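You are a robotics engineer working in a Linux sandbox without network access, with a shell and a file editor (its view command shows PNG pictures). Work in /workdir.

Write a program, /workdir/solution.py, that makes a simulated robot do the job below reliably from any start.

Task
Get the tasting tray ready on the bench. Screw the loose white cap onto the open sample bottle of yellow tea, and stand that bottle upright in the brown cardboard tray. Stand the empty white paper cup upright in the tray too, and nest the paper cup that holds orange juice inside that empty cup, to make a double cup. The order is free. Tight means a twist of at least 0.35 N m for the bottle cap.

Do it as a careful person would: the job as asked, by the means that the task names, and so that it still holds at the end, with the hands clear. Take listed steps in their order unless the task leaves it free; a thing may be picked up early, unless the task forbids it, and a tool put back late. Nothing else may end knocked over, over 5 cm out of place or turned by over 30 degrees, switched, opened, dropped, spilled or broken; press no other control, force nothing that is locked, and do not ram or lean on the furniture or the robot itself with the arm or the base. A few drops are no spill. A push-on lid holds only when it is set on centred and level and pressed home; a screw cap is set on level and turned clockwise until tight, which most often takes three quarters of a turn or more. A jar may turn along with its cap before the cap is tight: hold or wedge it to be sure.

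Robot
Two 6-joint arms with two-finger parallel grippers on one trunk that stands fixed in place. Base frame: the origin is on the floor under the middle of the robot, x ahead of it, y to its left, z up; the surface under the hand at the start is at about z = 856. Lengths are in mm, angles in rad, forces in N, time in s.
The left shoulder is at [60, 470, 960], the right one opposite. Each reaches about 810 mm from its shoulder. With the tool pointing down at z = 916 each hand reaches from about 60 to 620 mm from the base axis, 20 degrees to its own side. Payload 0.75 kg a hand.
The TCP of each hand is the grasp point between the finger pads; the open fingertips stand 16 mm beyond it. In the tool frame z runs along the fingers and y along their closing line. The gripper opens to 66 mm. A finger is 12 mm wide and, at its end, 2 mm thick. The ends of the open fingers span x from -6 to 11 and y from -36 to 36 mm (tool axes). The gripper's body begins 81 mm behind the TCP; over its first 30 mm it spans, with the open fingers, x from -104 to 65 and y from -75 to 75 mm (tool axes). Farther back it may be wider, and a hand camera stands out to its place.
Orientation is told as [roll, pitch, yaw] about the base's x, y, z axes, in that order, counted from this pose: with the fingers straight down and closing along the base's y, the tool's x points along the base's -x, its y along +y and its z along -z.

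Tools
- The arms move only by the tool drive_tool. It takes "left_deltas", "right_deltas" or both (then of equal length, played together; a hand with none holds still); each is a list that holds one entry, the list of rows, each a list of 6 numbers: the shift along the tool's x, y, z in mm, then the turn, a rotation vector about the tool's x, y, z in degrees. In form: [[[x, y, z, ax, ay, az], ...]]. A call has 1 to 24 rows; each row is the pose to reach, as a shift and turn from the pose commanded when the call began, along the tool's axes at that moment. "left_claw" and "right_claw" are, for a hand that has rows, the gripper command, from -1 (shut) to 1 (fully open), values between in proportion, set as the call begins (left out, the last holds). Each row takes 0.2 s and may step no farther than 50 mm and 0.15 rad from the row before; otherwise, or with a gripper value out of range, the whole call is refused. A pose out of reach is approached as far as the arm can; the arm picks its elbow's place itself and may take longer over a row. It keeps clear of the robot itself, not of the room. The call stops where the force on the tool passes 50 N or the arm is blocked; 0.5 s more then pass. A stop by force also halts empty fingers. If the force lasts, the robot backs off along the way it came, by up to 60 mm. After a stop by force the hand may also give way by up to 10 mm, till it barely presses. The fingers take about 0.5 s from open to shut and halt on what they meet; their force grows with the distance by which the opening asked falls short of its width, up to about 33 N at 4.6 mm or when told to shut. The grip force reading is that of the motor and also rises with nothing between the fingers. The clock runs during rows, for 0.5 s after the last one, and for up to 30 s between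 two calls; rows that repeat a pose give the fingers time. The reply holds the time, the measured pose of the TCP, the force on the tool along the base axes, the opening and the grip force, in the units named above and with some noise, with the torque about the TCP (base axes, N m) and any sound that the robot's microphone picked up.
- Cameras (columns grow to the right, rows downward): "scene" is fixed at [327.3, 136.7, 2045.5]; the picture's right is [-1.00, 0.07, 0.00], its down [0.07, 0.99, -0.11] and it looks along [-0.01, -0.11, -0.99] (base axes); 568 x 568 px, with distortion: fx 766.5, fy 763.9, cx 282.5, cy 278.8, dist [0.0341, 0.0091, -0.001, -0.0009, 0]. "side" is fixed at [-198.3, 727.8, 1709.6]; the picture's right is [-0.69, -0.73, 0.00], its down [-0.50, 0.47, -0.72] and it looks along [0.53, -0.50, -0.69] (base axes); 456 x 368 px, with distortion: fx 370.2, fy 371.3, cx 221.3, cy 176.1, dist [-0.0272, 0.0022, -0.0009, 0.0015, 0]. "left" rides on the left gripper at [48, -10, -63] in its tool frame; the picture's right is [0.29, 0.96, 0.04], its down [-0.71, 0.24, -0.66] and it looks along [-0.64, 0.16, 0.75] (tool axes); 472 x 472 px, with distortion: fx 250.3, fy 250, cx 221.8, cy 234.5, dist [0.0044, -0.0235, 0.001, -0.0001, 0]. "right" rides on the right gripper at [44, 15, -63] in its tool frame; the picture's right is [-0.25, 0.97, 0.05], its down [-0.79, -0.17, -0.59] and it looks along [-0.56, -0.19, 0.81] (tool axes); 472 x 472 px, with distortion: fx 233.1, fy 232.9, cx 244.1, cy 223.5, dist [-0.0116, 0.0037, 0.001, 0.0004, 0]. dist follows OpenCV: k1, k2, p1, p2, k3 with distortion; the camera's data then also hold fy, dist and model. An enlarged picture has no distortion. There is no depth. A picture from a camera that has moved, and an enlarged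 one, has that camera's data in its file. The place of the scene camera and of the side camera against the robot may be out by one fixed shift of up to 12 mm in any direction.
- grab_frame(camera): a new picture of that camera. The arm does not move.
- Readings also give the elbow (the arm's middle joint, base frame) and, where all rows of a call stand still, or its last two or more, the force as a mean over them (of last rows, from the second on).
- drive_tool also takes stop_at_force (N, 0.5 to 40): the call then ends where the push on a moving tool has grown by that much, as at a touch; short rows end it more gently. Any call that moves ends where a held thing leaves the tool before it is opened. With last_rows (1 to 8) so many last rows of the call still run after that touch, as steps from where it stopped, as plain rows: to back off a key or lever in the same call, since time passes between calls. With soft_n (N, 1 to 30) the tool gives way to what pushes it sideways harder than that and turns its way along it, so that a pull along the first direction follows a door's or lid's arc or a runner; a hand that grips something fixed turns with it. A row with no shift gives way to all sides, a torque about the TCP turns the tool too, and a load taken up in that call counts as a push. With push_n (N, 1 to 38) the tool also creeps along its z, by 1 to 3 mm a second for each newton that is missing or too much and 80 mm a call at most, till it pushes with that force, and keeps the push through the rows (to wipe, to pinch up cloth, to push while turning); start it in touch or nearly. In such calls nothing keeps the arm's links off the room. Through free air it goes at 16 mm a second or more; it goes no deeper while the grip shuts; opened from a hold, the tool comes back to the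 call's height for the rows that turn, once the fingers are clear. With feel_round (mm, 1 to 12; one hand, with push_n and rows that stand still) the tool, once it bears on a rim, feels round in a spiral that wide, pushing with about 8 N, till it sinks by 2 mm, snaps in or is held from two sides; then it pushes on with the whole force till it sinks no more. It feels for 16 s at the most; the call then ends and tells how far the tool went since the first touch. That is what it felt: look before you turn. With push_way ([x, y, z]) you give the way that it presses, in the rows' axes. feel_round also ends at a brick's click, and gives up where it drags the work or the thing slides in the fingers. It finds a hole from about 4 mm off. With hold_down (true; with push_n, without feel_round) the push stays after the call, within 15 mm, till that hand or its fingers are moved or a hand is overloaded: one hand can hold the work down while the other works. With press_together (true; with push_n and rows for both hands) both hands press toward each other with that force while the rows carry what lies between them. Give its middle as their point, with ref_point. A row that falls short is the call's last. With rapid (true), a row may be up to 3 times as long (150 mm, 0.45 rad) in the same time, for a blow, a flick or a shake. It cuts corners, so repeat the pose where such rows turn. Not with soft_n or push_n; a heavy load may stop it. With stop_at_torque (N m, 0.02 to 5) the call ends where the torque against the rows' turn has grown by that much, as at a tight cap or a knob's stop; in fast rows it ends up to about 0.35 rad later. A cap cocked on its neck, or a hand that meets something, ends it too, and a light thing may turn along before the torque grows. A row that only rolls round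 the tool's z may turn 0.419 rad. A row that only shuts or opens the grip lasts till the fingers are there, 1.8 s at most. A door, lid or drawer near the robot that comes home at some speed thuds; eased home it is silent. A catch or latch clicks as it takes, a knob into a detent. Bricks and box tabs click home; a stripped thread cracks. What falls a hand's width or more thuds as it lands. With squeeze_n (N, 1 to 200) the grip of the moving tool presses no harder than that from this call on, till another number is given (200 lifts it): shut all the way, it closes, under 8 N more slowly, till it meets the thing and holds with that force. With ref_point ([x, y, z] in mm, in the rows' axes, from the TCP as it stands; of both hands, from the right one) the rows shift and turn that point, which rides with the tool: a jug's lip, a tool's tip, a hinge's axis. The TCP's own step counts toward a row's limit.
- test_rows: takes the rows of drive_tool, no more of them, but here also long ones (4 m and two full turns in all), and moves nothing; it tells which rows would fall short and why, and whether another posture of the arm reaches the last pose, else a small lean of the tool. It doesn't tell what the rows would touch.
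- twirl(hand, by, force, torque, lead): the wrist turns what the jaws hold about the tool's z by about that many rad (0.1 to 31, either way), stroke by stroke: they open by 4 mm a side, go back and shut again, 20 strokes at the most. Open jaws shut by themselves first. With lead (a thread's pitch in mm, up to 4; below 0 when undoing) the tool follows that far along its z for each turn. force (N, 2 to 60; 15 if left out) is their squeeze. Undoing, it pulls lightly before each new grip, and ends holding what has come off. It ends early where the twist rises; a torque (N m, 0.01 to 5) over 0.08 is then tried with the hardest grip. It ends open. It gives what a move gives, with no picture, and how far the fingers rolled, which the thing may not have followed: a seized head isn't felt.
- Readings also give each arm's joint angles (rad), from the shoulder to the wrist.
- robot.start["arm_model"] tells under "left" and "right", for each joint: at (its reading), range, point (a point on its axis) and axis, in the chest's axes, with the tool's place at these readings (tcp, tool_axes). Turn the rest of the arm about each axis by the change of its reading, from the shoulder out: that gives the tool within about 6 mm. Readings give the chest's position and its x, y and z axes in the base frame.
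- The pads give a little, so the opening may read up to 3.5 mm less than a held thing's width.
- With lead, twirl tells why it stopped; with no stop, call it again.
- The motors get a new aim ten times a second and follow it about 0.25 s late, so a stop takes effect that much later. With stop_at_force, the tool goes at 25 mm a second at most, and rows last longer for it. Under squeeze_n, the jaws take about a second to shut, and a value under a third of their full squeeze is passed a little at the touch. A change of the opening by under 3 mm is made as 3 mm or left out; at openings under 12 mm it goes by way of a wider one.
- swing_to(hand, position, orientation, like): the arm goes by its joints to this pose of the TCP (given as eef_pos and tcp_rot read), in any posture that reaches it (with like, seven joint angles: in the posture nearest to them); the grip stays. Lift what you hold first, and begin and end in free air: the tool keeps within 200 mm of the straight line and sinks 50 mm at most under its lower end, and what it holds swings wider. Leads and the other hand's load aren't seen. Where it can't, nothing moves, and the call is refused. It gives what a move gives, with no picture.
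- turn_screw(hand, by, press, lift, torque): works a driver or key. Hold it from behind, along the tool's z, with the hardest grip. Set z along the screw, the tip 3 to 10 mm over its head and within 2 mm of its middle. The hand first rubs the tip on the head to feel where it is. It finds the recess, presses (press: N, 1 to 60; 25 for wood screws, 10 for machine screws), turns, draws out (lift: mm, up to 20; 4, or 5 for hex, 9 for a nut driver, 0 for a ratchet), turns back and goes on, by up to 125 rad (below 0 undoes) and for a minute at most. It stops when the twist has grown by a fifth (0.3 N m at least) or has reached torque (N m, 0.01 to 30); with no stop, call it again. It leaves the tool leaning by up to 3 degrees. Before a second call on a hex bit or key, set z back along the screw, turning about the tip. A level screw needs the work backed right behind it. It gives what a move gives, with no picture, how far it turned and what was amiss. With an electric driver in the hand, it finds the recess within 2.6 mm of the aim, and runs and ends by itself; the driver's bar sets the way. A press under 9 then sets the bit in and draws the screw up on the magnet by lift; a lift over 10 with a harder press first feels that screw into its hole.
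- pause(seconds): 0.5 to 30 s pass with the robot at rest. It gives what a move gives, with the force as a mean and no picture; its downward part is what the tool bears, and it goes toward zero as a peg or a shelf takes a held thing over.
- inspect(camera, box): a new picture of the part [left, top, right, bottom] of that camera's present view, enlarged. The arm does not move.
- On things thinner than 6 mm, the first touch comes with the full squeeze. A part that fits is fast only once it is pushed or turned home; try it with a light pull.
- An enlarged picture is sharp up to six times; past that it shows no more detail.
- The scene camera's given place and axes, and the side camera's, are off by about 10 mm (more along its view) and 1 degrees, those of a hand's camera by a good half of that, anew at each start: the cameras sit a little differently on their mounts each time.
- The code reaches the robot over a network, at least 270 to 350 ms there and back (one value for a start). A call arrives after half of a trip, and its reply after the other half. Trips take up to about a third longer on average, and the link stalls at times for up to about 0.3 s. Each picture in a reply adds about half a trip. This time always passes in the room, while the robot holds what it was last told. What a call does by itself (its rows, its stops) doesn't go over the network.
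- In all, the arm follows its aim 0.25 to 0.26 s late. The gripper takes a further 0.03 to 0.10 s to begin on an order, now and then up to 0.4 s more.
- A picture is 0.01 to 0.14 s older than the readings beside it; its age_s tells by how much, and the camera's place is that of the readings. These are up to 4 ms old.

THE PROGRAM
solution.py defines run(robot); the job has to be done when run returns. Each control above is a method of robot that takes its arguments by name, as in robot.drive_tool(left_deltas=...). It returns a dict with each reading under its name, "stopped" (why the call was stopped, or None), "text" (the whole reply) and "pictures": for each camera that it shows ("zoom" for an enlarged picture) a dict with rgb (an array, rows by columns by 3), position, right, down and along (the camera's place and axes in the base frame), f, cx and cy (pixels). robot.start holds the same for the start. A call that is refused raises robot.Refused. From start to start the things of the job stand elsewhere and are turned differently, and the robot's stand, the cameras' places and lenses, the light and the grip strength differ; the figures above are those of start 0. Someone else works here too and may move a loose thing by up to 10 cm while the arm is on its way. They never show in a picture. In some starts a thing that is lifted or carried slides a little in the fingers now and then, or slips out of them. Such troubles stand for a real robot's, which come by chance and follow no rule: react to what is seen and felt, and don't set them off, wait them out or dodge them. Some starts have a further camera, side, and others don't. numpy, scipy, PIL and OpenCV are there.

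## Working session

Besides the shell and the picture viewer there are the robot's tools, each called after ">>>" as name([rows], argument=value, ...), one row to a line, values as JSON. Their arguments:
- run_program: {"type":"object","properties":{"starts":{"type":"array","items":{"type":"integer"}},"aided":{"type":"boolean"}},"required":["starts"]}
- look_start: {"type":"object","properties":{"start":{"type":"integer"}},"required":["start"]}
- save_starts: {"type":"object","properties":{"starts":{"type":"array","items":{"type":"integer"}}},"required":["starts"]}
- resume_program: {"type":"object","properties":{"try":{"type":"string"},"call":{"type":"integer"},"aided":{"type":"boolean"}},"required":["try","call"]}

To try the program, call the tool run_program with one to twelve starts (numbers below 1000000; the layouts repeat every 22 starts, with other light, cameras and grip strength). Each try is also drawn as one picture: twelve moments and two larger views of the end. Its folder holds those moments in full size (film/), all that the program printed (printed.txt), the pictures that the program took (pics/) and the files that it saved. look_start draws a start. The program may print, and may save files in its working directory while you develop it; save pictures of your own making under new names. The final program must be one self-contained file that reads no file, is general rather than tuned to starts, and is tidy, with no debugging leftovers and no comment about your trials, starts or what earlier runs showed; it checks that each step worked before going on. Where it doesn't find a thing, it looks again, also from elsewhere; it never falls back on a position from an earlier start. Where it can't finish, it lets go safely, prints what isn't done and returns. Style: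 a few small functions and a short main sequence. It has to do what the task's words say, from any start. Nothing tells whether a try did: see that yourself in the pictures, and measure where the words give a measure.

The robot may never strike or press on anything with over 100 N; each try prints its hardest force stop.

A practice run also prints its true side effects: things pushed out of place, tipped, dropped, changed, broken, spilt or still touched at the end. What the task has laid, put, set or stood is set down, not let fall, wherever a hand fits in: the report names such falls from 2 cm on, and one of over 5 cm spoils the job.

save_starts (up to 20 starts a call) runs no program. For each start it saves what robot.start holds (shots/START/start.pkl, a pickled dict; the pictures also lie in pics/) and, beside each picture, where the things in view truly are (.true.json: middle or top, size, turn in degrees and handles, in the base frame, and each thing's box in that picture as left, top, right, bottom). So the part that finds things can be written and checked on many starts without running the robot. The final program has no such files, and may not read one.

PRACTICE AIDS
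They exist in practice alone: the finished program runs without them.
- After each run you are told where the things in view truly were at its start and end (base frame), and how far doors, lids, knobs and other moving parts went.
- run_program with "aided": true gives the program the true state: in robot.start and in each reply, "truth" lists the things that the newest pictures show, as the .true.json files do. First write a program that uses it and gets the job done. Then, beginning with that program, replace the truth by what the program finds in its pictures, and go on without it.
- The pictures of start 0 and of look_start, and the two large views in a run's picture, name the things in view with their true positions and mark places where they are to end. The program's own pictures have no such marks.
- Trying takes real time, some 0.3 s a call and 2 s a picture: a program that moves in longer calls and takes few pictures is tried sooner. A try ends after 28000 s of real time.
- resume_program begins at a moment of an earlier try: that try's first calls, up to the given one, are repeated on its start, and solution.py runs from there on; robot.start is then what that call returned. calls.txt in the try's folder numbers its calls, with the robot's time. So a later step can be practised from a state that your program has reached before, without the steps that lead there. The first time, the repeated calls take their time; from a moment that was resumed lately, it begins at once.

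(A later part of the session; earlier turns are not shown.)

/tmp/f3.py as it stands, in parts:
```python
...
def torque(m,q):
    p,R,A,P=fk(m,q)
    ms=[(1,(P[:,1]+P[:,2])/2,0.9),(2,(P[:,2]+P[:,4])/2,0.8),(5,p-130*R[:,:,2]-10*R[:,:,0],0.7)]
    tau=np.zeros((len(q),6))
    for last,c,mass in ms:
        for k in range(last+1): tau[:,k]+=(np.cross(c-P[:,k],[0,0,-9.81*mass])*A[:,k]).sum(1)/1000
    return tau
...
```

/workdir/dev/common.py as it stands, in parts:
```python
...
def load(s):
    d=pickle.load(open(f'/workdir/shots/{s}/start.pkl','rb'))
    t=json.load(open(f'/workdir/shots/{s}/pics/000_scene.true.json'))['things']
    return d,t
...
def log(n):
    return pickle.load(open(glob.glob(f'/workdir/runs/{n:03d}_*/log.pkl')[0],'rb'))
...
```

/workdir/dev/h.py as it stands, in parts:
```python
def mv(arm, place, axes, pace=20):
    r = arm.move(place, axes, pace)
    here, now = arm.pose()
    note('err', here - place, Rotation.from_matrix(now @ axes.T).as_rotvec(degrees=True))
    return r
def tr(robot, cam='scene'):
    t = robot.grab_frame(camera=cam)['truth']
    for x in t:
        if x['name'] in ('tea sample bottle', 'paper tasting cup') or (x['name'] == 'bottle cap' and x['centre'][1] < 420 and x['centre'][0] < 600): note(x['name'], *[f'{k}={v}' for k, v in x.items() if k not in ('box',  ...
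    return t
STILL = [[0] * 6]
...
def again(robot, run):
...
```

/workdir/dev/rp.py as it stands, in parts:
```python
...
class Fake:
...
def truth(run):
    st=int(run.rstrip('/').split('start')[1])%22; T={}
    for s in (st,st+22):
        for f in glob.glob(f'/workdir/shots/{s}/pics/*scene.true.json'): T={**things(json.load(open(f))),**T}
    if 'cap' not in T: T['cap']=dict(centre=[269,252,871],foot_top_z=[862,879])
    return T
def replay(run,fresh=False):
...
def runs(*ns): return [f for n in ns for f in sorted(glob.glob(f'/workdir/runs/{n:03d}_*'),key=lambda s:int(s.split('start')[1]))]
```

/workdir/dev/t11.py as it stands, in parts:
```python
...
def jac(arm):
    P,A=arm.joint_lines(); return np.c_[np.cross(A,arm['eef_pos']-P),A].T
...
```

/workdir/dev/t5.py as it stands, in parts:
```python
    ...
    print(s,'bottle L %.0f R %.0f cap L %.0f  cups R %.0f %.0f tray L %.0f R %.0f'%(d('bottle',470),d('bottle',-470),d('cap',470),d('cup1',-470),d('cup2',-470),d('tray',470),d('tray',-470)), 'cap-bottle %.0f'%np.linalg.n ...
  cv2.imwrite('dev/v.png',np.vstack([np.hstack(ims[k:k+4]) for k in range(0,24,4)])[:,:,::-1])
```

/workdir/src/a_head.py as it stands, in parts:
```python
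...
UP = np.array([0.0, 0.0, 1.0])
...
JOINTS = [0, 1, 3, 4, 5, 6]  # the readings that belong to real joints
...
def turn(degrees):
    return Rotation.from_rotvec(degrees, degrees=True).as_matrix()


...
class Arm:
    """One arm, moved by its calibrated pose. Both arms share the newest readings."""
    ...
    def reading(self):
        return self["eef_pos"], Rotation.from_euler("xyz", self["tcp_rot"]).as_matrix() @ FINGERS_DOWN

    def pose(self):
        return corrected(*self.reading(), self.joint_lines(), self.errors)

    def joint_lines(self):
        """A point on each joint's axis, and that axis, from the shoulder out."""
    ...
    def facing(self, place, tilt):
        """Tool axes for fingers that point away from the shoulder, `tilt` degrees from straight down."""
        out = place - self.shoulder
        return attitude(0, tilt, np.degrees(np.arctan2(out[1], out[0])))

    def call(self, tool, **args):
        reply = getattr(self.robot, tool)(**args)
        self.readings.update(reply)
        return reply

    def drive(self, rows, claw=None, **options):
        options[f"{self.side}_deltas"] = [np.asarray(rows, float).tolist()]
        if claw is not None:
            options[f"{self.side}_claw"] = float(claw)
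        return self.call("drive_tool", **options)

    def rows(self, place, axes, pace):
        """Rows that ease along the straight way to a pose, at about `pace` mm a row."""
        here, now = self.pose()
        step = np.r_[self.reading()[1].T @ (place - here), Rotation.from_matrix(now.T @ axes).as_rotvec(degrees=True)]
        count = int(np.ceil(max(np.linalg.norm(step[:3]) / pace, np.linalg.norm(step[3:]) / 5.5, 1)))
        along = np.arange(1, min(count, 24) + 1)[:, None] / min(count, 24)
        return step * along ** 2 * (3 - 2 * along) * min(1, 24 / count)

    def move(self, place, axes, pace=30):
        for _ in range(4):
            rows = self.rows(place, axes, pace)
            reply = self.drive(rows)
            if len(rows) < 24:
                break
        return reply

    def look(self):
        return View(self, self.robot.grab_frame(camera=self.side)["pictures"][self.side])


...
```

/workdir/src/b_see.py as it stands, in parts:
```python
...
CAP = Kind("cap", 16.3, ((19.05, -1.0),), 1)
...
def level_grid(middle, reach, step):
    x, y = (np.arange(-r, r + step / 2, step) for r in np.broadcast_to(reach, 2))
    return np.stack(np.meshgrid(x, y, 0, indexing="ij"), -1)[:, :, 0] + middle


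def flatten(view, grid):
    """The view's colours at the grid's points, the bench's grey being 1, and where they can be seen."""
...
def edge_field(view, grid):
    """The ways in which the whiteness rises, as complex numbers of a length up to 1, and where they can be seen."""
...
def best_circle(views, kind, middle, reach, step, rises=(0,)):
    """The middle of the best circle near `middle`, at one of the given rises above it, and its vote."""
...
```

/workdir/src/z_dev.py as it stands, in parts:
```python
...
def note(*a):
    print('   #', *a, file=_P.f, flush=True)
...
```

```bash
cd /workdir && cat > dev/e7.py <<'E'
def run(robot):
    left, right = again(robot, '008_start1')
    p, R = left.pose()
    axes = left.facing(p, 0) @ turn([0, 0, -100])
    mv(left, p + 50 * UP, R); mv(left, p + 50 * UP, left.facing(p, 0)); v = [left.look()]; mv(left, p + 50 * UP, axes); v.append(left.look())
    top, s = best_circle(v, CAP, np.array([500, 222, 1008.]), 10, .25, np.arange(-4, 4, .5)); note(top, s)
    for h in (25, 12, 4): mv(left, top + h * UP, axes, 4)
    left.drive(STILL, -1, squeeze_n=15); tr(robot, 'left')
    for k in range(6):
        left.drive([[0, 0, 0, 0, 0, 8 * i] for i in range(1, 6)]); tr(robot, 'left')
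    left.drive(STILL, 1); tr(robot, 'left')
    left.drive([[0, 0, 0, 0, 0, -20 * i] for i in range(1, 13)]); tr(robot, 'left')
    left.drive(STILL, -1, squeeze_n=15); tr(robot, 'left')
    for k in range(4):
        left.drive([[0, 0, 0, 0, 0, 8 * i] for i in range(1, 6)]); tr(robot, 'left')
    left.drive([[0, 0, -3 * i, 0, 0, 0] for i in range(1, 10)]); tr(robot, 'left')
E
cat src/a_head.py src/b_see.py dev/h.py dev/e7.py src/z_dev.py > solution.py; tail -3 runs/009_start1/calls.txt | cut -c1-150
```

```text
84 116.0 s grab_frame
85 117.4 s drive_tool
86 117.7 s grab_frame
```

>>> resume_program(try="009_start1", call=85, aided=true)

```text
start 1: the program ran to its end; ended at 178 s after 40 calls; force stops 0; side effects: tea sample/cap is still touched; picture: runs/010_start1/film.png
truly, at the start (base frame, mm): tea sample bottle middle [485.0, 227.0, 929.0], turned 162.0 degrees; delivery tray top [451.0, 49.0, 860.0], turned 11.0 degrees; paper tasting cup middle [324.0, -157.0, 889.0], turned 125.0 degrees; paper tasting cup middle [446.0, -145.0, 889.0], turned 9.0 degrees; bottle cap middle [327.0, 264.0, 864.0], turned -38.0 degrees; cardboard delivery tray middle [451.0, 49.0, 885.0], turned 11.0 degrees; delivery card middle [555.0, -50.0, 856.0], turned -75.0 degrees; stationery drawer middle [365.0, 168.0, 729.0], slid to 0.0 (shut 0.0, open 330.0); spares drawer middle [382.0, -225.0, 729.0], slid to 0.0 (shut 0.0, open 330.0); kitchen scale tare button middle [654.0, -115.0, 874.0], slid to -0.0 (shut 0.0, open 2.0)
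truly, at the end (base frame, mm): tea sample bottle middle [496.0, 220.0, 957.0], turned 162.0 degrees; delivery tray top [451.0, 49.0, 860.0], turned 11.0 degrees; paper tasting cup middle [324.0, -157.0, 889.0], turned 125.0 degrees; paper tasting cup middle [446.0, -145.0, 889.0], turned 9.0 degrees; bottle cap middle [497.0, 220.0, 1026.0], turned 131.0 degrees; cardboard delivery tray middle [451.0, 49.0, 885.0], turned 11.0 degrees; delivery card middle [555.0, -50.0, 856.0], turned -75.0 degrees; bottle cap middle [807.0, 294.0, 997.0], turned -76.0 degrees; bottle cap middle [742.0, 428.0, 997.0], turned 19.0 degrees; bottle cap middle [806.0, 127.0, 997.0], turned -169.0 degrees; stationery drawer middle [365.0, 168.0, 729.0], slid to 0.0 (shut 0.0, open 330.0); green tea bottle middle [807.0, 294.0, 929.0], turned -76.0 degrees; green tea bottle middle [742.0, 428.0, 929.0], turned 19.0 degrees; empty tea bottle middle [806.0, 127.0, 929.0], turned -169.0 degrees; bottle cap middle [615.0, 590.0, 1053.0], turned -88.0 degrees; oolong tea bottle middle [615.0, 590.0, 957.0], turned -88.0 degrees
truly, parts that move: stationery drawer slides from 0 (shut) to 330 (open) mm: 0 at the start, 0 to 0 on the way, 0 at the end; spares drawer slides from 0 (shut) to 330 (open) mm: 0 at the start, 0 to 0 on the way, 0 at the end; kitchen scale tare button slides from 0 (shut) to 2 (open) mm: -0 at the start, -0 to -0 on the way, -0 at the end
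```

```bash
cd /workdir && grep -v 'grab\|paper' runs/010*/trace.txt | cut -c1-400
```

```text
1 118.8 pause seconds=0.5
2 120.2 drive_tool left_deltas=3x[  2.4   3.9 -49.8   0.    0.    0. ] -> [488.2, 226.3, 1049.9] F[-20.4, 11.4, -10.5] Tz-0.02 w66.0 g0.1
   # err [-0.4  0.2 -5. ] [0.3 0.5 0.3]
3 125.9 drive_tool left_deltas=24x[   0.5    0.4   -3.9    3.9    1.1 -127.7] -> [487.6, 225.5, 1053.9] F[-23.4, 12.3, -12.5] Tz0.01 w66.0 g0.2
4 127.9 drive_tool left_deltas=6x[  0.1   1.3  -0.9   1.3   0.3 -32.1] -> [489.0, 225.5, 1055.1] F[-4.0, 1.1, 1.6] Tz-0.1 w66.0 g0.2
   # err [ 0.1 -0.7  0. ] [0.  0.2 0.1]
6 133.1 drive_tool left_deltas=19x[  0.5   0.6   0.    0.1  -0.3 -99.9] -> [489.7, 226.3, 1052.5] F[5.1, -3.8, 3.9] Tz0.0 w66.0 g0.0
   # err [ 0.8  0.1 -2.6] [ 0.   0.4 -0.2]
   # [ 499.7  222.2 1006.5] 0.52113485
8 136.5 drive_tool left_deltas=6x[-1.6 -9.2 20.4  0.4 -0.1 -0.2] -> [497.8, 222.7, 1039.1] F[4.7, -2.6, 7.8] Tz-0.02 w66.0 g0.0
   # err [-0.4 -0.9  7.2] [-0.4 -0.5  0.1]
9 138.5 drive_tool left_deltas=6x[-2.1 -0.  20.1 -0.6 -0.3  0.1] -> [498.8, 224.9, 1012.6] F[10.3, -5.3, 7.1] Tz-0.06 w66.0 g0.2
   # err [ 0.8  1.3 -6.2] [0.4 0.1 0.1]
10 139.6 drive_tool left_deltas=1x[1.4 0.3 1.8 0.2 0.3 0.1] -> [498.7, 224.6, 1008.7] F[13.9, -8.0, 7.2] Tz-0.01 w66.0 g0.1
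   # err [ 0.7  1.  -2.1] [0.4 0.3 0.2]
11 142.1 drive_tool squeeze_n=15 left_deltas=1x[0. 0. 0. 0. 0. 0.] left_claw=-1.0 -> [497.0, 224.0, 1007.5] F[2.2, -0.8, 0.5] Tz-0.06 w38.4 g12.1
   # tea sample bottle centre=[497.0, 222.0, 929.0] yaw=141.0 tilt=0 foot_top_z=[855.0, 1002.0]
   # bottle cap centre=[497.0, 222.0, 999.0] yaw=171.0 tilt=0 foot_top_z=[990.0, 1007.0]
13 144.4 drive_tool left_deltas=5x[ 0.  0.  0.  0.  0. 40.] -> [497.8, 224.2, 1007.6] F[-6.4, 3.4, 0.7] Tz0.03 w38.4 g15.5
   # tea sample bottle centre=[497.0, 222.0, 929.0] yaw=118.0 tilt=0 foot_top_z=[855.0, 1002.0]
   # bottle cap centre=[497.0, 223.0, 998.0] yaw=131.0 tilt=1 foot_top_z=[990.0, 1007.0]
15 146.7 drive_tool left_deltas=5x[ 0.  0.  0.  0.  0. 40.] -> [497.4, 224.0, 1007.6] F[-5.5, 3.6, -0.1] Tz0.06 w38.4 g15.4
   # tea sample bottle centre=[496.0, 222.0, 929.0] yaw=91.0 tilt=1 foot_top_z=[855.0, 1003.0]
   # bottle cap centre=[497.0, 223.0, 998.0] yaw=91.0 tilt=1 foot_top_z=[990.0, 1007.0]
17 149.0 drive_tool left_deltas=5x[ 0.  0.  0.  0.  0. 40.] -> [497.3, 223.9, 1007.6] F[-13.3, 6.2, -1.0] Tz0.07 w38.4 g16.4
   # tea sample bottle centre=[495.0, 223.0, 929.0] yaw=60.0 tilt=1 foot_top_z=[855.0, 1003.0]
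   # bottle cap centre=[497.0, 223.0, 998.0] yaw=51.0 tilt=1 foot_top_z=[990.0, 1007.0]
19 151.4 drive_tool left_deltas=5x[ 0.  0.  0.  0.  0. 40.] -> [497.5, 224.5, 1007.6] F[-3.1, 3.2, 0.2] Tz0.02 w38.4 g15.9
   # tea sample bottle centre=[496.0, 225.0, 929.0] yaw=29.0 tilt=2 foot_top_z=[855.0, 1004.0]
   # bottle cap centre=[497.0, 224.0, 998.0] yaw=11.0 tilt=2 foot_top_z=[989.0, 1007.0]
21 153.8 drive_tool left_deltas=5x[ 0.  0.  0.  0.  0. 40.] -> [497.5, 224.4, 1007.8] F[-20.7, 11.3, -5.4] Tz0.05 w38.4 g15.0
   # tea sample bottle centre=[496.0, 225.0, 929.0] yaw=-6.0 tilt=2 foot_top_z=[855.0, 1004.0]
   # bottle cap centre=[498.0, 224.0, 999.0] yaw=-29.0 tilt=2 foot_top_z=[990.0, 1008.0]
23 156.2 drive_tool left_deltas=5x[ 0.  0.  0.  0.  0. 40.] -> [498.0, 223.9, 1008.5] F[-6.3, 3.7, 0.5] Tz0.0 w38.4 g15.9
   # tea sample bottle centre=[498.0, 224.0, 930.0] yaw=-47.0 tilt=1 foot_top_z=[856.0, 1004.0]
   # bottle cap centre=[499.0, 223.0, 999.0] yaw=-69.0 tilt=1 foot_top_z=[991.0, 1008.0]
25 158.0 drive_tool left_deltas=1x[0. 0. 0. 0. 0. 0.] left_claw=1.0 -> [498.0, 223.9, 1008.5] F[-7.0, 4.2, -3.0] Tz0.01 w66.0 g0.2
   # tea sample bottle centre=[498.0, 226.0, 929.0] yaw=-47.0 tilt=0 foot_top_z=[855.0, 1002.0]
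   # bottle cap centre=[498.0, 226.0, 998.0] yaw=-69.0 tilt=0 foot_top_z=[990.0, 1006.0]
27 161.7 drive_tool left_deltas=12x[   0.    0.    0.    0.    0. -240.] -> [497.5, 223.7, 1008.6] F[-12.7, 7.5, -7.4] Tz0.0 w66.0 g0.0
   # tea sample bottle centre=[498.0, 226.0, 929.0] yaw=-47.0 tilt=0 foot_top_z=[855.0, 1002.0]
   # bottle cap centre=[498.0, 226.0, 998.0] yaw=-69.0 tilt=0 foot_top_z=[990.0, 1006.0]
29 164.6 drive_tool squeeze_n=15 left_deltas=1x[0. 0. 0. 0. 0. 0.] left_claw=-1.0 -> [497.7, 224.1, 1008.6] F[-15.1, 8.6, -0.5] Tz0.06 w38.4 g12.6
   # tea sample bottle centre=[498.0, 226.0, 929.0] yaw=-47.0 tilt=0 foot_top_z=[855.0, 1002.0]
   # bottle cap centre=[499.0, 226.0, 998.0] yaw=-69.0 tilt=0 foot_top_z=[990.0, 1006.0]
31 166.9 drive_tool left_deltas=5x[ 0.  0.  0.  0.  0. 40.] -> [497.4, 224.2, 1008.6] F[-7.0, 3.5, -0.2] Tz0.03 w38.4 g12.6
   # tea sample bottle centre=[500.0, 224.0, 929.0] yaw=-84.0 tilt=1 foot_top_z=[855.0, 1003.0]
   # bottle cap centre=[500.0, 224.0, 998.0] yaw=-109.0 tilt=1 foot_top_z=[990.0, 1007.0]
33 169.3 drive_tool left_deltas=5x[ 0.  0.  0.  0.  0. 40.] -> [497.3, 224.4, 1008.6] F[-9.9, 6.0, 0.2] Tz0.06 w38.4 g12.7
   # tea sample bottle centre=[500.0, 223.0, 929.0] yaw=-121.0 tilt=1 foot_top_z=[855.0, 1003.0]
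   # bottle cap centre=[500.0, 222.0, 998.0] yaw=-149.0 tilt=1 foot_top_z=[989.0, 1007.0]
35 171.7 drive_tool left_deltas=5x[ 0.  0.  0.  0.  0. 40.] -> [497.7, 224.5, 1008.6] F[-15.0, 8.1, -1.3] Tz0.07 w38.4 g13.4
   # tea sample bottle centre=[499.0, 221.0, 929.0] yaw=-158.0 tilt=1 foot_top_z=[855.0, 1003.0]
   # bottle cap centre=[500.0, 221.0, 998.0] yaw=171.0 tilt=1 foot_top_z=[989.0, 1007.0]
37 174.0 drive_tool left_deltas=5x[ 0.  0.  0.  0.  0. 40.] -> [497.7, 223.9, 1008.6] F[-13.9, 7.1, -1.5] Tz0.06 w38.4 g12.3
   # tea sample bottle centre=[497.0, 220.0, 929.0] yaw=162.0 tilt=1 foot_top_z=[855.0, 1003.0]
   # bottle cap centre=[498.0, 219.0, 998.0] yaw=131.0 tilt=1 foot_top_z=[990.0, 1007.0]
39 177.2 drive_tool left_deltas=9x[  0.   0. -27.   0.   0.   0.] -> [497.0, 224.6, 1036.3] F[-24.3, 12.5, -14.5] Tz0.0 w38.4 g12.5
   # tea sample bottle centre=[496.0, 220.0, 957.0] yaw=162.0 tilt=1 foot_top_z=[883.0, 1030.0]
   # bottle cap centre=[497.0, 220.0, 1026.0] yaw=131.0 tilt=1 foot_top_z=[1017.0, 1034.0]
```

```bash
cd /workdir && cat > dev/e8.py <<'E'
def run(robot):
    readings = dict(robot.start)
    arms = [Arm(robot, s, readings) for s in ("left", "right")]
    rng = np.random.default_rng(int(readings['left_eef_pos'][0]))
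    for poses in (((490, 230, 1080, 0), (400, -200, 1020, 30)), ((350, 250, 1080, 0), (450, 0, 1020, 30)), ((430, 120, 1090, 30), (300, -250, 1020, 10))):
        for a, p in zip(arms[::-1], poses[::-1]):
            a.move(np.array(p[:3], float), a.facing(np.array(p[:3], float), p[3]))
        for k in range(24):
            kw = {}
            for a, p in zip(arms, poses):
                goal = np.array(p[:3]) + rng.normal(size=3) * [5, 5, 9] if k % 3 == 0 else a.pose()[0] + rng.normal(size=3) * 2.5
                r = a.rows(goal, a.facing(goal, p[3]), 100)[-1]
                kw[a.side + '_deltas'] = [[(r * min(i / 4, 1)).tolist() for i in range(1, 8)]]
            a.call('drive_tool', **kw)
            if k % 6 == 5: a.call('pause', seconds=3)
E
cat src/a_head.py src/b_see.py dev/h.py dev/e8.py src/z_dev.py > solution.py
```

```text
(no output)
```

>>> run_program(starts=[1,5,9])

```text
start 1: the program ran to its end; ended at 222 s after 90 calls; force stops 0; side effects: none; picture: runs/011_start1/film.png
truly, at the start (base frame, mm): tea sample bottle middle [485.0, 227.0, 929.0], turned 162.0 degrees; delivery tray top [451.0, 49.0, 860.0], turned 11.0 degrees; paper tasting cup middle [324.0, -157.0, 889.0], turned 125.0 degrees; paper tasting cup middle [446.0, -145.0, 889.0], turned 9.0 degrees; bottle cap middle [327.0, 264.0, 864.0], turned -38.0 degrees; cardboard delivery tray middle [451.0, 49.0, 885.0], turned 11.0 degrees; delivery card middle [555.0, -50.0, 856.0], turned -75.0 degrees; stationery drawer middle [365.0, 168.0, 729.0], slid to 0.0 (shut 0.0, open 330.0); spares drawer middle [382.0, -225.0, 729.0], slid to 0.0 (shut 0.0, open 330.0); kitchen scale tare button middle [654.0, -115.0, 874.0], slid to -0.0 (shut 0.0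, open 2.0)
truly, at the end (base frame, mm): tea sample bottle middle [485.0, 227.0, 929.0], turned 162.0 degrees; delivery tray top [451.0, 49.0, 860.0], turned 11.0 degrees; paper tasting cup middle [324.0, -157.0, 889.0], turned 125.0 degrees; paper tasting cup middle [446.0, -145.0, 889.0], turned 9.0 degrees; cardboard delivery tray middle [451.0, 49.0, 885.0], turned 11.0 degrees; bottle cap middle [327.0, 264.0, 864.0], turned -38.0 degrees; spares drawer middle [382.0, -225.0, 729.0], slid to 0.0 (shut 0.0, open 330.0); delivery card middle [555.0, -50.0, 856.0], turned -75.0 degrees; stationery drawer middle [365.0, 168.0, 729.0], slid to 0.0 (shut 0.0, open 330.0); kitchen scale tare button middle [654.0, -115.0, 874.0], slid to -0.0 (shut 0.0, open 2.0); bottle cap middle [806.0, 127.0, 997.0], turned -169.0 degrees; sponge middle [665.0, -367.0, 872.0]; empty tea bottle middle [806.0, 127.0, 929.0], turned -169.0 degrees; kitchen scale middle [736.0, -56.0, 864.0], turned -87.0 degrees; bottle cap middle [807.0, 294.0, 997.0], turned -76.0 degrees
truly, parts that move: stationery drawer slides from 0 (shut) to 330 (open) mm: 0 at the start, 0 to 0 on the way, 0 at the end; spares drawer slides from 0 (shut) to 330 (open) mm: 0 at the start, 0 to 0 on the way, 0 at the end; kitchen scale tare button slides from 0 (shut) to 2 (open) mm: -0 at the start, -0 to -0 on the way, -0 at the end; power button slides from 0 (shut) to 3 (open) mm: -0 at the start, -0 to -0 on the way, -0 at the end; print button slides from 0 (shut) to 3 (open) mm: -0 at the start, -0 to -0 on the way, -0 at the end; sticker roll lid turns from 0 (shut) to 105 (open) degrees: -0 at the start, -0 to -0 on the way, -0 at the end

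start 5: the program ran to its end; ended at 219 s after 90 calls; force stops 0; side effects: none; picture: runs/011_start5/film.png
truly, at the start (base frame, mm): tea sample bottle middle [398.0, 219.0, 930.0], turned 141.0 degrees; delivery tray top [422.0, 30.0, 860.0], turned -3.0 degrees; paper tasting cup middle [373.0, -183.0, 890.0], turned 33.0 degrees; paper tasting cup middle [391.0, -295.0, 890.0], turned 76.0 degrees; bottle cap middle [327.0, 185.0, 865.0], turned -147.0 degrees; cardboard delivery tray middle [422.0, 30.0, 882.0], turned -3.0 degrees; delivery card middle [524.0, -167.0, 857.0], turned -25.0 degrees; stationery drawer middle [340.0, 137.0, 730.0], slid to 0.0 (shut 0.0, open 330.0); kitchen scale tare button middle [592.0, -41.0, 875.0], slid to -0.0 (shut 0.0, open 2.0); spares drawer middle [342.0, -257.0, 730.0], slid to 0.0 (shut 0.0, open 330.0); sponge middle [522.0, -397.0, 873.0]
truly, at the end (base frame, mm): tea sample bottle middle [398.0, 219.0, 930.0], turned 141.0 degrees; delivery tray top [422.0, 30.0, 860.0], turned -3.0 degrees; paper tasting cup middle [373.0, -183.0, 890.0], turned 33.0 degrees; paper tasting cup middle [391.0, -295.0, 890.0], turned 76.0 degrees; cardboard delivery tray middle [422.0, 30.0, 882.0], turned -3.0 degrees; bottle cap middle [327.0, 185.0, 865.0], turned -147.0 degrees; delivery card middle [524.0, -167.0, 857.0], turned -25.0 degrees; spares drawer middle [342.0, -257.0, 730.0], slid to 0.0 (shut 0.0, open 330.0); sponge middle [522.0, -397.0, 873.0]; kitchen scale tare button middle [592.0, -41.0, 875.0], slid to -0.0 (shut 0.0, open 2.0); stationery drawer middle [340.0, 137.0, 730.0], slid to 0.0 (shut 0.0, open 330.0); kitchen scale middle [694.0, -34.0, 865.0], turned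 -119.0 degrees; bottle cap middle [837.0, 182.0, 998.0], turned -73.0 degrees; bottle cap middle [800.0, 333.0, 998.0], turned 126.0 degrees; green tea bottle middle [837.0, 182.0, 930.0], turned -73.0 degrees
truly, parts that move: stationery drawer slides from 0 (shut) to 330 (open) mm: 0 at the start, 0 to 0 on the way, 0 at the end; kitchen scale tare button slides from 0 (shut) to 2 (open) mm: -0 at the start, -0 to -0 on the way, -0 at the end; spares drawer slides from 0 (shut) to 330 (open) mm: 0 at the start, 0 to 0 on the way, 0 at the end; power button slides from 0 (shut) to 3 (open) mm: -0 at the start, -0 to -0 on the way, -0 at the end; print button slides from 0 (shut) to 3 (open) mm: -0 at the start, -0 to -0 on the way, -0 at the end; sticker roll lid turns from 0 (shut) to 105 (open) degrees: -0 at the start, -0 to -0 on the way, -0 at the end

start 9: the program ran to its end; ended at 220 s after 90 calls; force stops 0; side effects: none; picture: runs/011_start9/film.png
truly, at the start (base frame, mm): tea sample bottle middle [421.0, 242.0, 923.0], turned 73.0 degrees; delivery tray top [488.0, -48.0, 854.0], turned 5.0 degrees; paper tasting cup middle [465.0, -242.0, 883.0], turned 71.0 degrees; paper tasting cup middle [365.0, -272.0, 883.0], turned 148.0 degrees; bottle cap middle [347.0, 79.0, 858.0], turned -148.0 degrees; cardboard delivery tray middle [488.0, -48.0, 878.0], turned 5.0 degrees; delivery card middle [590.0, -222.0, 850.0], turned -85.0 degrees; spares drawer middle [403.0, -332.0, 724.0], slid to 0.0 (shut 0.0, open 330.0); stationery drawer middle [410.0, 62.0, 724.0], slid to 0.0 (shut 0.0, open 330.0)
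truly, at the end (base frame, mm): tea sample bottle middle [421.0, 242.0, 923.0], turned 73.0 degrees; delivery tray top [488.0, -48.0, 854.0], turned 5.0 degrees; paper tasting cup middle [465.0, -242.0, 883.0], turned 71.0 degrees; paper tasting cup middle [365.0, -272.0, 883.0], turned 148.0 degrees; bottle cap middle [347.0, 79.0, 858.0], turned -148.0 degrees; cardboard delivery tray middle [488.0, -48.0, 878.0], turned 5.0 degrees; spares drawer middle [403.0, -332.0, 724.0], slid to 0.0 (shut 0.0, open 330.0); delivery card middle [590.0, -222.0, 850.0], turned -85.0 degrees; stationery drawer middle [410.0, 62.0, 724.0], slid to 0.0 (shut 0.0, open 330.0); sponge middle [584.0, -505.0, 866.0]; kitchen scale tare button middle [697.0, -204.0, 869.0], slid to -0.0 (shut 0.0, open 2.0); bottle cap middle [825.0, 265.0, 992.0], turned 21.0 degrees; bottle cap middle [686.0, 467.0, 1048.0], turned -91.0 degrees
truly, parts that move: spares drawer slides from 0 (shut) to 330 (open) mm: 0 at the start, 0 to 0 on the way, 0 at the end; stationery drawer slides from 0 (shut) to 330 (open) mm: 0 at the start, 0 to 0 on the way, 0 at the end; kitchen scale tare button slides from 0 (shut) to 2 (open) mm: -0 at the start, -0 to -0 on the way, -0 at the end; tag drawer slides from 0 (shut) to 330 (open) mm: 0 at the start, 0 to 0 on the way, 0 at the end
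```

```bash
cd /workdir && cat > dev/t12.py <<'E'
import sys; sys.path.insert(0,'dev')
from rp import *
from t11 import jac,torque
def data(f,side):
    L=pickle.load(open(f+'/log.pkl','rb')); rd=dict(L[0][2]); arm=Arm(Fake(L),side,rd); p,R=arm.reading(); out=[]
    for n,k,r in L[1:]:
        q0=arm['joint angles'][JOINTS]
        if 'left_eef_pos' in r: rd.update(r)
        if side+'_deltas' in k or n=='pause':
            d=np.array(k[side+'_deltas'][0][-1]) if n!='pause' else np.zeros(6); st=np.r_[R@d[:3],R@np.radians(d[3:])]; p=p+R@d[:3]; R=R@turn(d[3:]); p1,R1=arm.reading(); J=jac(arm)
            lag=np.linalg.solve(J,np.r_[p-p1,Rotation.from_matrix(R@R1.T).as_rotvec()])*1000
            P,A=arm.joint_lines(); tau=np.cross(A,P[4]-P)@np.array(r.get(side+'_mean force',arm['force']))/1000
            out.append([lag,tau,np.linalg.solve(J,st)*1000,torque(arm.model,arm['joint angles'][JOINTS][None])[0],(arm['joint angles'][JOINTS]-q0)*1000])
    return np.array(out)
if __name__=='__main__':
  D=data(runs(11)[0],'left')
  for o in D[:29]: print('lag',*['%6.1f'%x for x in o[0]],' tau',*['%5.2f'%x for x in o[1][:3]],' v',*['%5.0f'%x for x in o[2]],' dq',*['%5.0f'%x for x in o[4]])
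  for f in runs(11):
    for s in('left','right'):
      D=data(f,s).reshape(3,29,5,6)[:,1:]
      for d in D:
        o=f[-6:]+s[0]+' g %.1f'%d[:,3,1].mean()+' band '+str(np.ptp(d[:,0],axis=0)/2)
        for j in range(3):
            c=np.polyfit(d[:,1,j],d[:,0,j],1); o+=' | k %.1f res %.1f tau %.1f..%.1f'%(c[0],np.std(np.polyval(c,d[:,1,j])-d[:,0,j]),d[:,1,j].min(),d[:,1,j].max())
        print(o)
E
python dev/t12.py
```

```text
lag   -1.5    7.8  -10.8   -4.2    1.3   -6.8  tau  0.33 -1.84  1.51  v  -286   745 -1185     9   436  -791  dq  -364   414  -540     5   113  -866
lag    1.1    7.4   -6.9   -7.6    2.8   -5.0  tau  0.22 -1.67  1.05  v    -1    61  -141    -3    80    -8  dq    -4    54  -131     0    72   -10
lag    0.2   -7.8   23.4   -7.7  -15.3    0.6  tau  0.32 -1.69  0.83  v    -4    12   -26    -3    19     2  dq    -3    25   -52    -3    36    -4
lag    2.3    0.2   14.5   -5.5  -11.5    2.3  tau -0.13 -2.16 -1.11  v     2     9   -11    -0    -2     6  dq     0     1    -2    -2    -5     4
lag    5.8  -37.0   15.0  -10.1  -11.7    1.1  tau -0.17  3.50 -1.25  v    12   -63   206     2  -140     0  dq     8   -62   276     7  -174     5
lag    4.8  -37.5   14.8   -8.6  -10.9   -2.3  tau -0.10  3.34 -1.39  v    11   -18    22    -6   -40    -2  dq    13   -18    21    -7   -41     0
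lag    1.8  -40.4   20.5   -6.6  -13.7   -6.0  tau -0.11  3.53 -1.28  v    -3    -6     7     2    -2    -4  dq     0    -3     2     0     0     0
lag    1.8  -40.4   20.5   -6.5  -13.7   -4.0  tau -0.04  3.57 -1.26  v    -0    -0    -0    -0     0     0  dq     0     0     0     0     0     0
lag    0.6  -33.8    9.8   -5.1    0.3    2.8  tau  0.32  4.22  0.15  v   -12   -58    17     2    41    -2  dq   -11   -63    26     0    32    -9
lag    2.0    8.8  -13.9   -7.4    9.3    7.3  tau  0.26 -1.36  1.84  v    -4    44   -91     1    57     7  dq    -5     0   -68     4    47     2
lag    3.6    2.0    5.6   -6.3   -5.4    7.9  tau  0.42 -1.74  1.26  v    -6    85  -157    -2   100     5  dq    -7    78  -150    -2   101     3
lag    5.0   -4.1   15.9   -4.1  -12.4    1.0  tau -0.25 -2.06  0.81  v    26    46   -45     1    -3     0  dq    24    51   -51    -2     2     7
lag    3.5  -32.1   32.7   -4.0  -18.3    0.4  tau -0.03  1.69 -0.71  v     8   -28    56     2   -31    -7  dq     9    -2    40     2   -24    -5
lag    2.0  -37.4   16.2   -4.0   -8.3    0.2  tau  0.27  3.62 -0.76  v    -2   -14    31     0   -34    -1  dq     0    -9    49     0   -46     0
lag    2.0  -37.4   16.2   -4.0   -8.3    0.2  tau  0.25  3.63 -0.77  v    -0    -0    -0    -0     0     0  dq     0    -1     0     0     0     0
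lag    2.0  -50.9   28.9   -5.3  -18.7    2.9  tau  0.36  4.12  2.50  v   -23   -24   -29     1    41    -1  dq   -23   -11   -36     2    51    -3
lag    4.1  -40.3   21.7   -7.5  -15.1    4.9  tau  0.05  3.56 -0.89  v     2   -32    60    -2   -40     3  dq     0   -40    61     0   -42     0
lag    3.9  -37.7   20.3   -9.5  -11.3    2.5  tau  0.04  3.29 -1.03  v     0   -16    44    -2   -21     2  dq     0   -21    50     0   -26     5
lag    5.5   -2.8   16.1   -8.1   -9.0   -2.7  tau -0.31 -1.78  0.17  v     2   259  -565    -3   311    -4  dq     2   103  -317    -5   185     1
lag    6.8  -39.3   89.7   -7.2  -48.0   -4.3  tau -0.24 -1.54 -0.61  v     7   152  -297     2   178    -4  dq     7    84  -161     0   111    -3
lag    2.0  -52.3   47.6   -6.8  -22.0    2.7  tau  0.39  3.55  1.02  v   -14   -53    86     1   -36    -1  dq   -10   -28   107     3   -48    -7
lag    2.0  -52.3   47.6   -6.8  -22.0    2.7  tau  0.25  3.55  0.98  v    -0    -0    -0    -0     0     0  dq     0     0     0     0     0     0
lag    5.8  -52.6   46.1   -6.3  -29.2    9.6  tau -0.19  3.52 -0.48  v     6   -67   176     0  -138     6  dq     1   -93   228     0  -158     0
lag    6.5  -39.1   22.2   -6.4  -17.8    7.3  tau -0.25  3.05  1.75  v     1     1    -1     0    -9     6  dq     0    -8    12     0   -13     9
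lag    1.3  -12.8    3.3   -8.3   -4.2    0.6  tau  0.20  0.79  1.66  v   -13    30   -44     0    16    -2  dq    -7     1   -21     2     0     3
lag    3.9    6.8   -3.8   -8.5    4.3   -0.5  tau  0.25 -1.78  0.82  v     3    41   -78    -2    58    -6  dq     0    16   -61     0    45    -5
lag    5.2   -4.5   17.9   -8.6   -9.1   -2.6  tau -0.26 -1.74  0.53  v     0    29   -37    -0    29    -1  dq     0    39   -56    -2    40     0
lag    6.7  -45.9   32.5   -8.1  -19.3   -0.5  tau -0.08  3.79 -0.19  v     4   -49    97    -0   -51    -2  dq     2   -13    91     0   -45    -2
lag    6.7  -45.9   32.5   -8.1  -19.3   -0.5  tau -0.21  3.60 -0.29  v    -0    -0    -0    -0     0     0  dq     0     0     0     0     0     0
start1l g 7.2 band [ 3.27 30.68 51.79  3.08 28.67  7.79] | k -6.5 res 1.3 tau -0.3..0.4 | k -7.4 res 9.3 tau -2.2..4.2 | k -3.8 res 19.1 tau -1.4..2.5
start1l g 4.5 band [ 4.86 16.31 10.92  6.73  8.08  5.24] | k -9.5 res 2.2 tau -0.3..0.3 | k -6.8 res 3.3 tau -2.1..3.1 | k -3.0 res 2.9 tau -2.1..2.8
start1l g 5.6 band [ 3.4  22.11 15.99  5.78 12.79  8.69] | k -7.7 res 1.3 tau -0.3..0.4 | k -7.8 res 3.6 tau -1.7..3.8 | k -3.7 res 4.9 tau -2.2..2.8
start1r g 4.2 band [ 5.65 19.02 12.75  9.16  8.41 11.04] | k -4.5 res 2.6 tau -0.4..0.4 | k -7.2 res 2.6 tau -2.1..3.4 | k -3.3 res 3.1 tau -2.4..3.0
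start1r g 7.6 band [ 4.13 24.42 15.31  9.19 10.3   8.66] | k -6.8 res 1.3 tau -0.5..0.4 | k -7.3 res 2.1 tau -2.0..3.8 | k -3.0 res 4.5 tau -2.1..2.7
start1r g 3.2 band [ 6.39 16.3  10.27  6.08 10.31  9.21] | k -7.4 res 2.3 tau -0.4..0.4 | k -6.0 res 3.2 tau -1.9..2.9 | k -3.4 res 2.8 tau -2.4..2.9
start5l g 7.1 band [ 4.27 26.85 25.21  6.39 15.86  6.61] | k -7.8 res 1.5 tau -0.4..0.4 | k -7.6 res 6.9 tau -1.8..3.6 | k -8.4 res 9.9 tau -1.5..2.3
start5l g 4.5 band [ 3.8  17.77  9.95  2.07  9.    4.7 ] | k -6.7 res 1.2 tau -0.4..0.3 | k -7.4 res 3.4 tau -1.9..3.3 | k -3.4 res 2.5 tau -2.0..2.7
start5l g 5.6 band [ 4.06 19.48 11.1   3.73  8.6   6.08] | k -5.4 res 1.4 tau -0.4..0.4 | k -7.2 res 2.4 tau -1.7..3.5 | k -3.2 res 3.3 tau -2.1..2.5
start5r g 4.3 band [ 5.18 17.63 12.83  8.64  9.15  9.39] | k -4.3 res 1.6 tau -0.5..0.5 | k -7.0 res 3.1 tau -2.0..3.2 | k -3.8 res 2.2 tau -2.4..2.9
start5r g 7.6 band [ 4.56 24.86 16.58  4.58 13.1   5.19] | k -7.8 res 1.6 tau -0.6..0.5 | k -7.2 res 4.0 tau -2.4..4.6 | k -4.5 res 5.0 tau -2.0..2.7
start5r g 3.3 band [ 6.53 16.95 11.71  6.19 10.17 10.12] | k -8.4 res 2.7 tau -0.4..0.4 | k -6.9 res 3.6 tau -2.0..2.4 | k -3.4 res 2.2 tau -2.3..2.8
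start9l g 7.2 band [ 4.73 29.94 22.65  6.23 15.18  5.39] | k -7.1 res 1.7 tau -0.4..0.5 | k -7.5 res 5.8 tau -2.1..4.8 | k -6.4 res 10.1 tau -1.5..2.6
start9l g 4.6 band [ 4.87 21.31 12.79  4.73  6.99  2.74] | k -7.6 res 1.5 tau -0.4..0.4 | k -7.3 res 4.0 tau -2.2..3.7 | k -3.9 res 3.0 tau -2.2..2.7
start9l g 5.7 band [ 4.75 22.44 13.43  7.77 10.51  6.14] | k -5.8 res 1.8 tau -0.5..0.4 | k -7.2 res 3.1 tau -2.4..4.1 | k -3.4 res 4.5 tau -2.1..2.6
start9r g 4.2 band [ 4.2  17.15 13.2   6.05  9.85  8.5 ] | k -4.2 res 1.8 tau -0.5..0.6 | k -6.2 res 3.2 tau -2.1..3.5 | k -3.6 res 3.7 tau -2.1..2.7
start9r g 7.6 band [ 3.95 25.84 17.3   5.22 12.34  4.2 ] | k -5.1 res 1.5 tau -0.5..0.5 | k -6.8 res 3.6 tau -2.7..4.5 | k -4.5 res 6.0 tau -1.7..2.6
start9r g 3.3 band [ 6.92 17.57 10.73  5.04  7.94  7.06] | k -10.4 res 2.5 tau -0.4..0.4 | k -7.1 res 3.1 tau -1.8..3.0 | k -3.3 res 2.2 tau -2.1..2.6
```

```bash
cd /workdir
cat > dev/t13.py <<'E'
import sys; sys.path.insert(0,'dev')
from rp import *
ims=[]
for f in runs(6)[:12:2]:
    L,arms,V=replay(f); T=truth(f); z=T['tray']['foot_top_z'][0]
    p,s=best_circle(V,CAP,np.r_[truth(f)['cap']['centre'][:2],z+16],12,1,np.arange(-14,15,2)); zb=p[2]-16.3
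    g=level_grid(np.r_[380,0,zb],(280,450),2); C=[];F=0;n=0
    for v in V:
        c,s=flatten(v,g); C.append(np.where(s[...,None]>0,c,np.nan)); e,s=edge_field(v,g); F=F+e**2; n=n+s
    C=np.nan_to_num(np.nanmedian(C,0)); ims.append(np.hstack([np.uint8(np.clip(C*170,0,255))[::-1,::-1],np.dstack([np.uint8(np.clip(F.real/(n+1)*400,0,255))[::-1,::-1]]*3)]))
cv2.imwrite('dev/v.png',np.hstack([np.vstack(ims[:3]),np.vstack(ims[3:])])[:,:,::-1])
E
python -W ignore dev/t13.py
```

```text
(no output)
```

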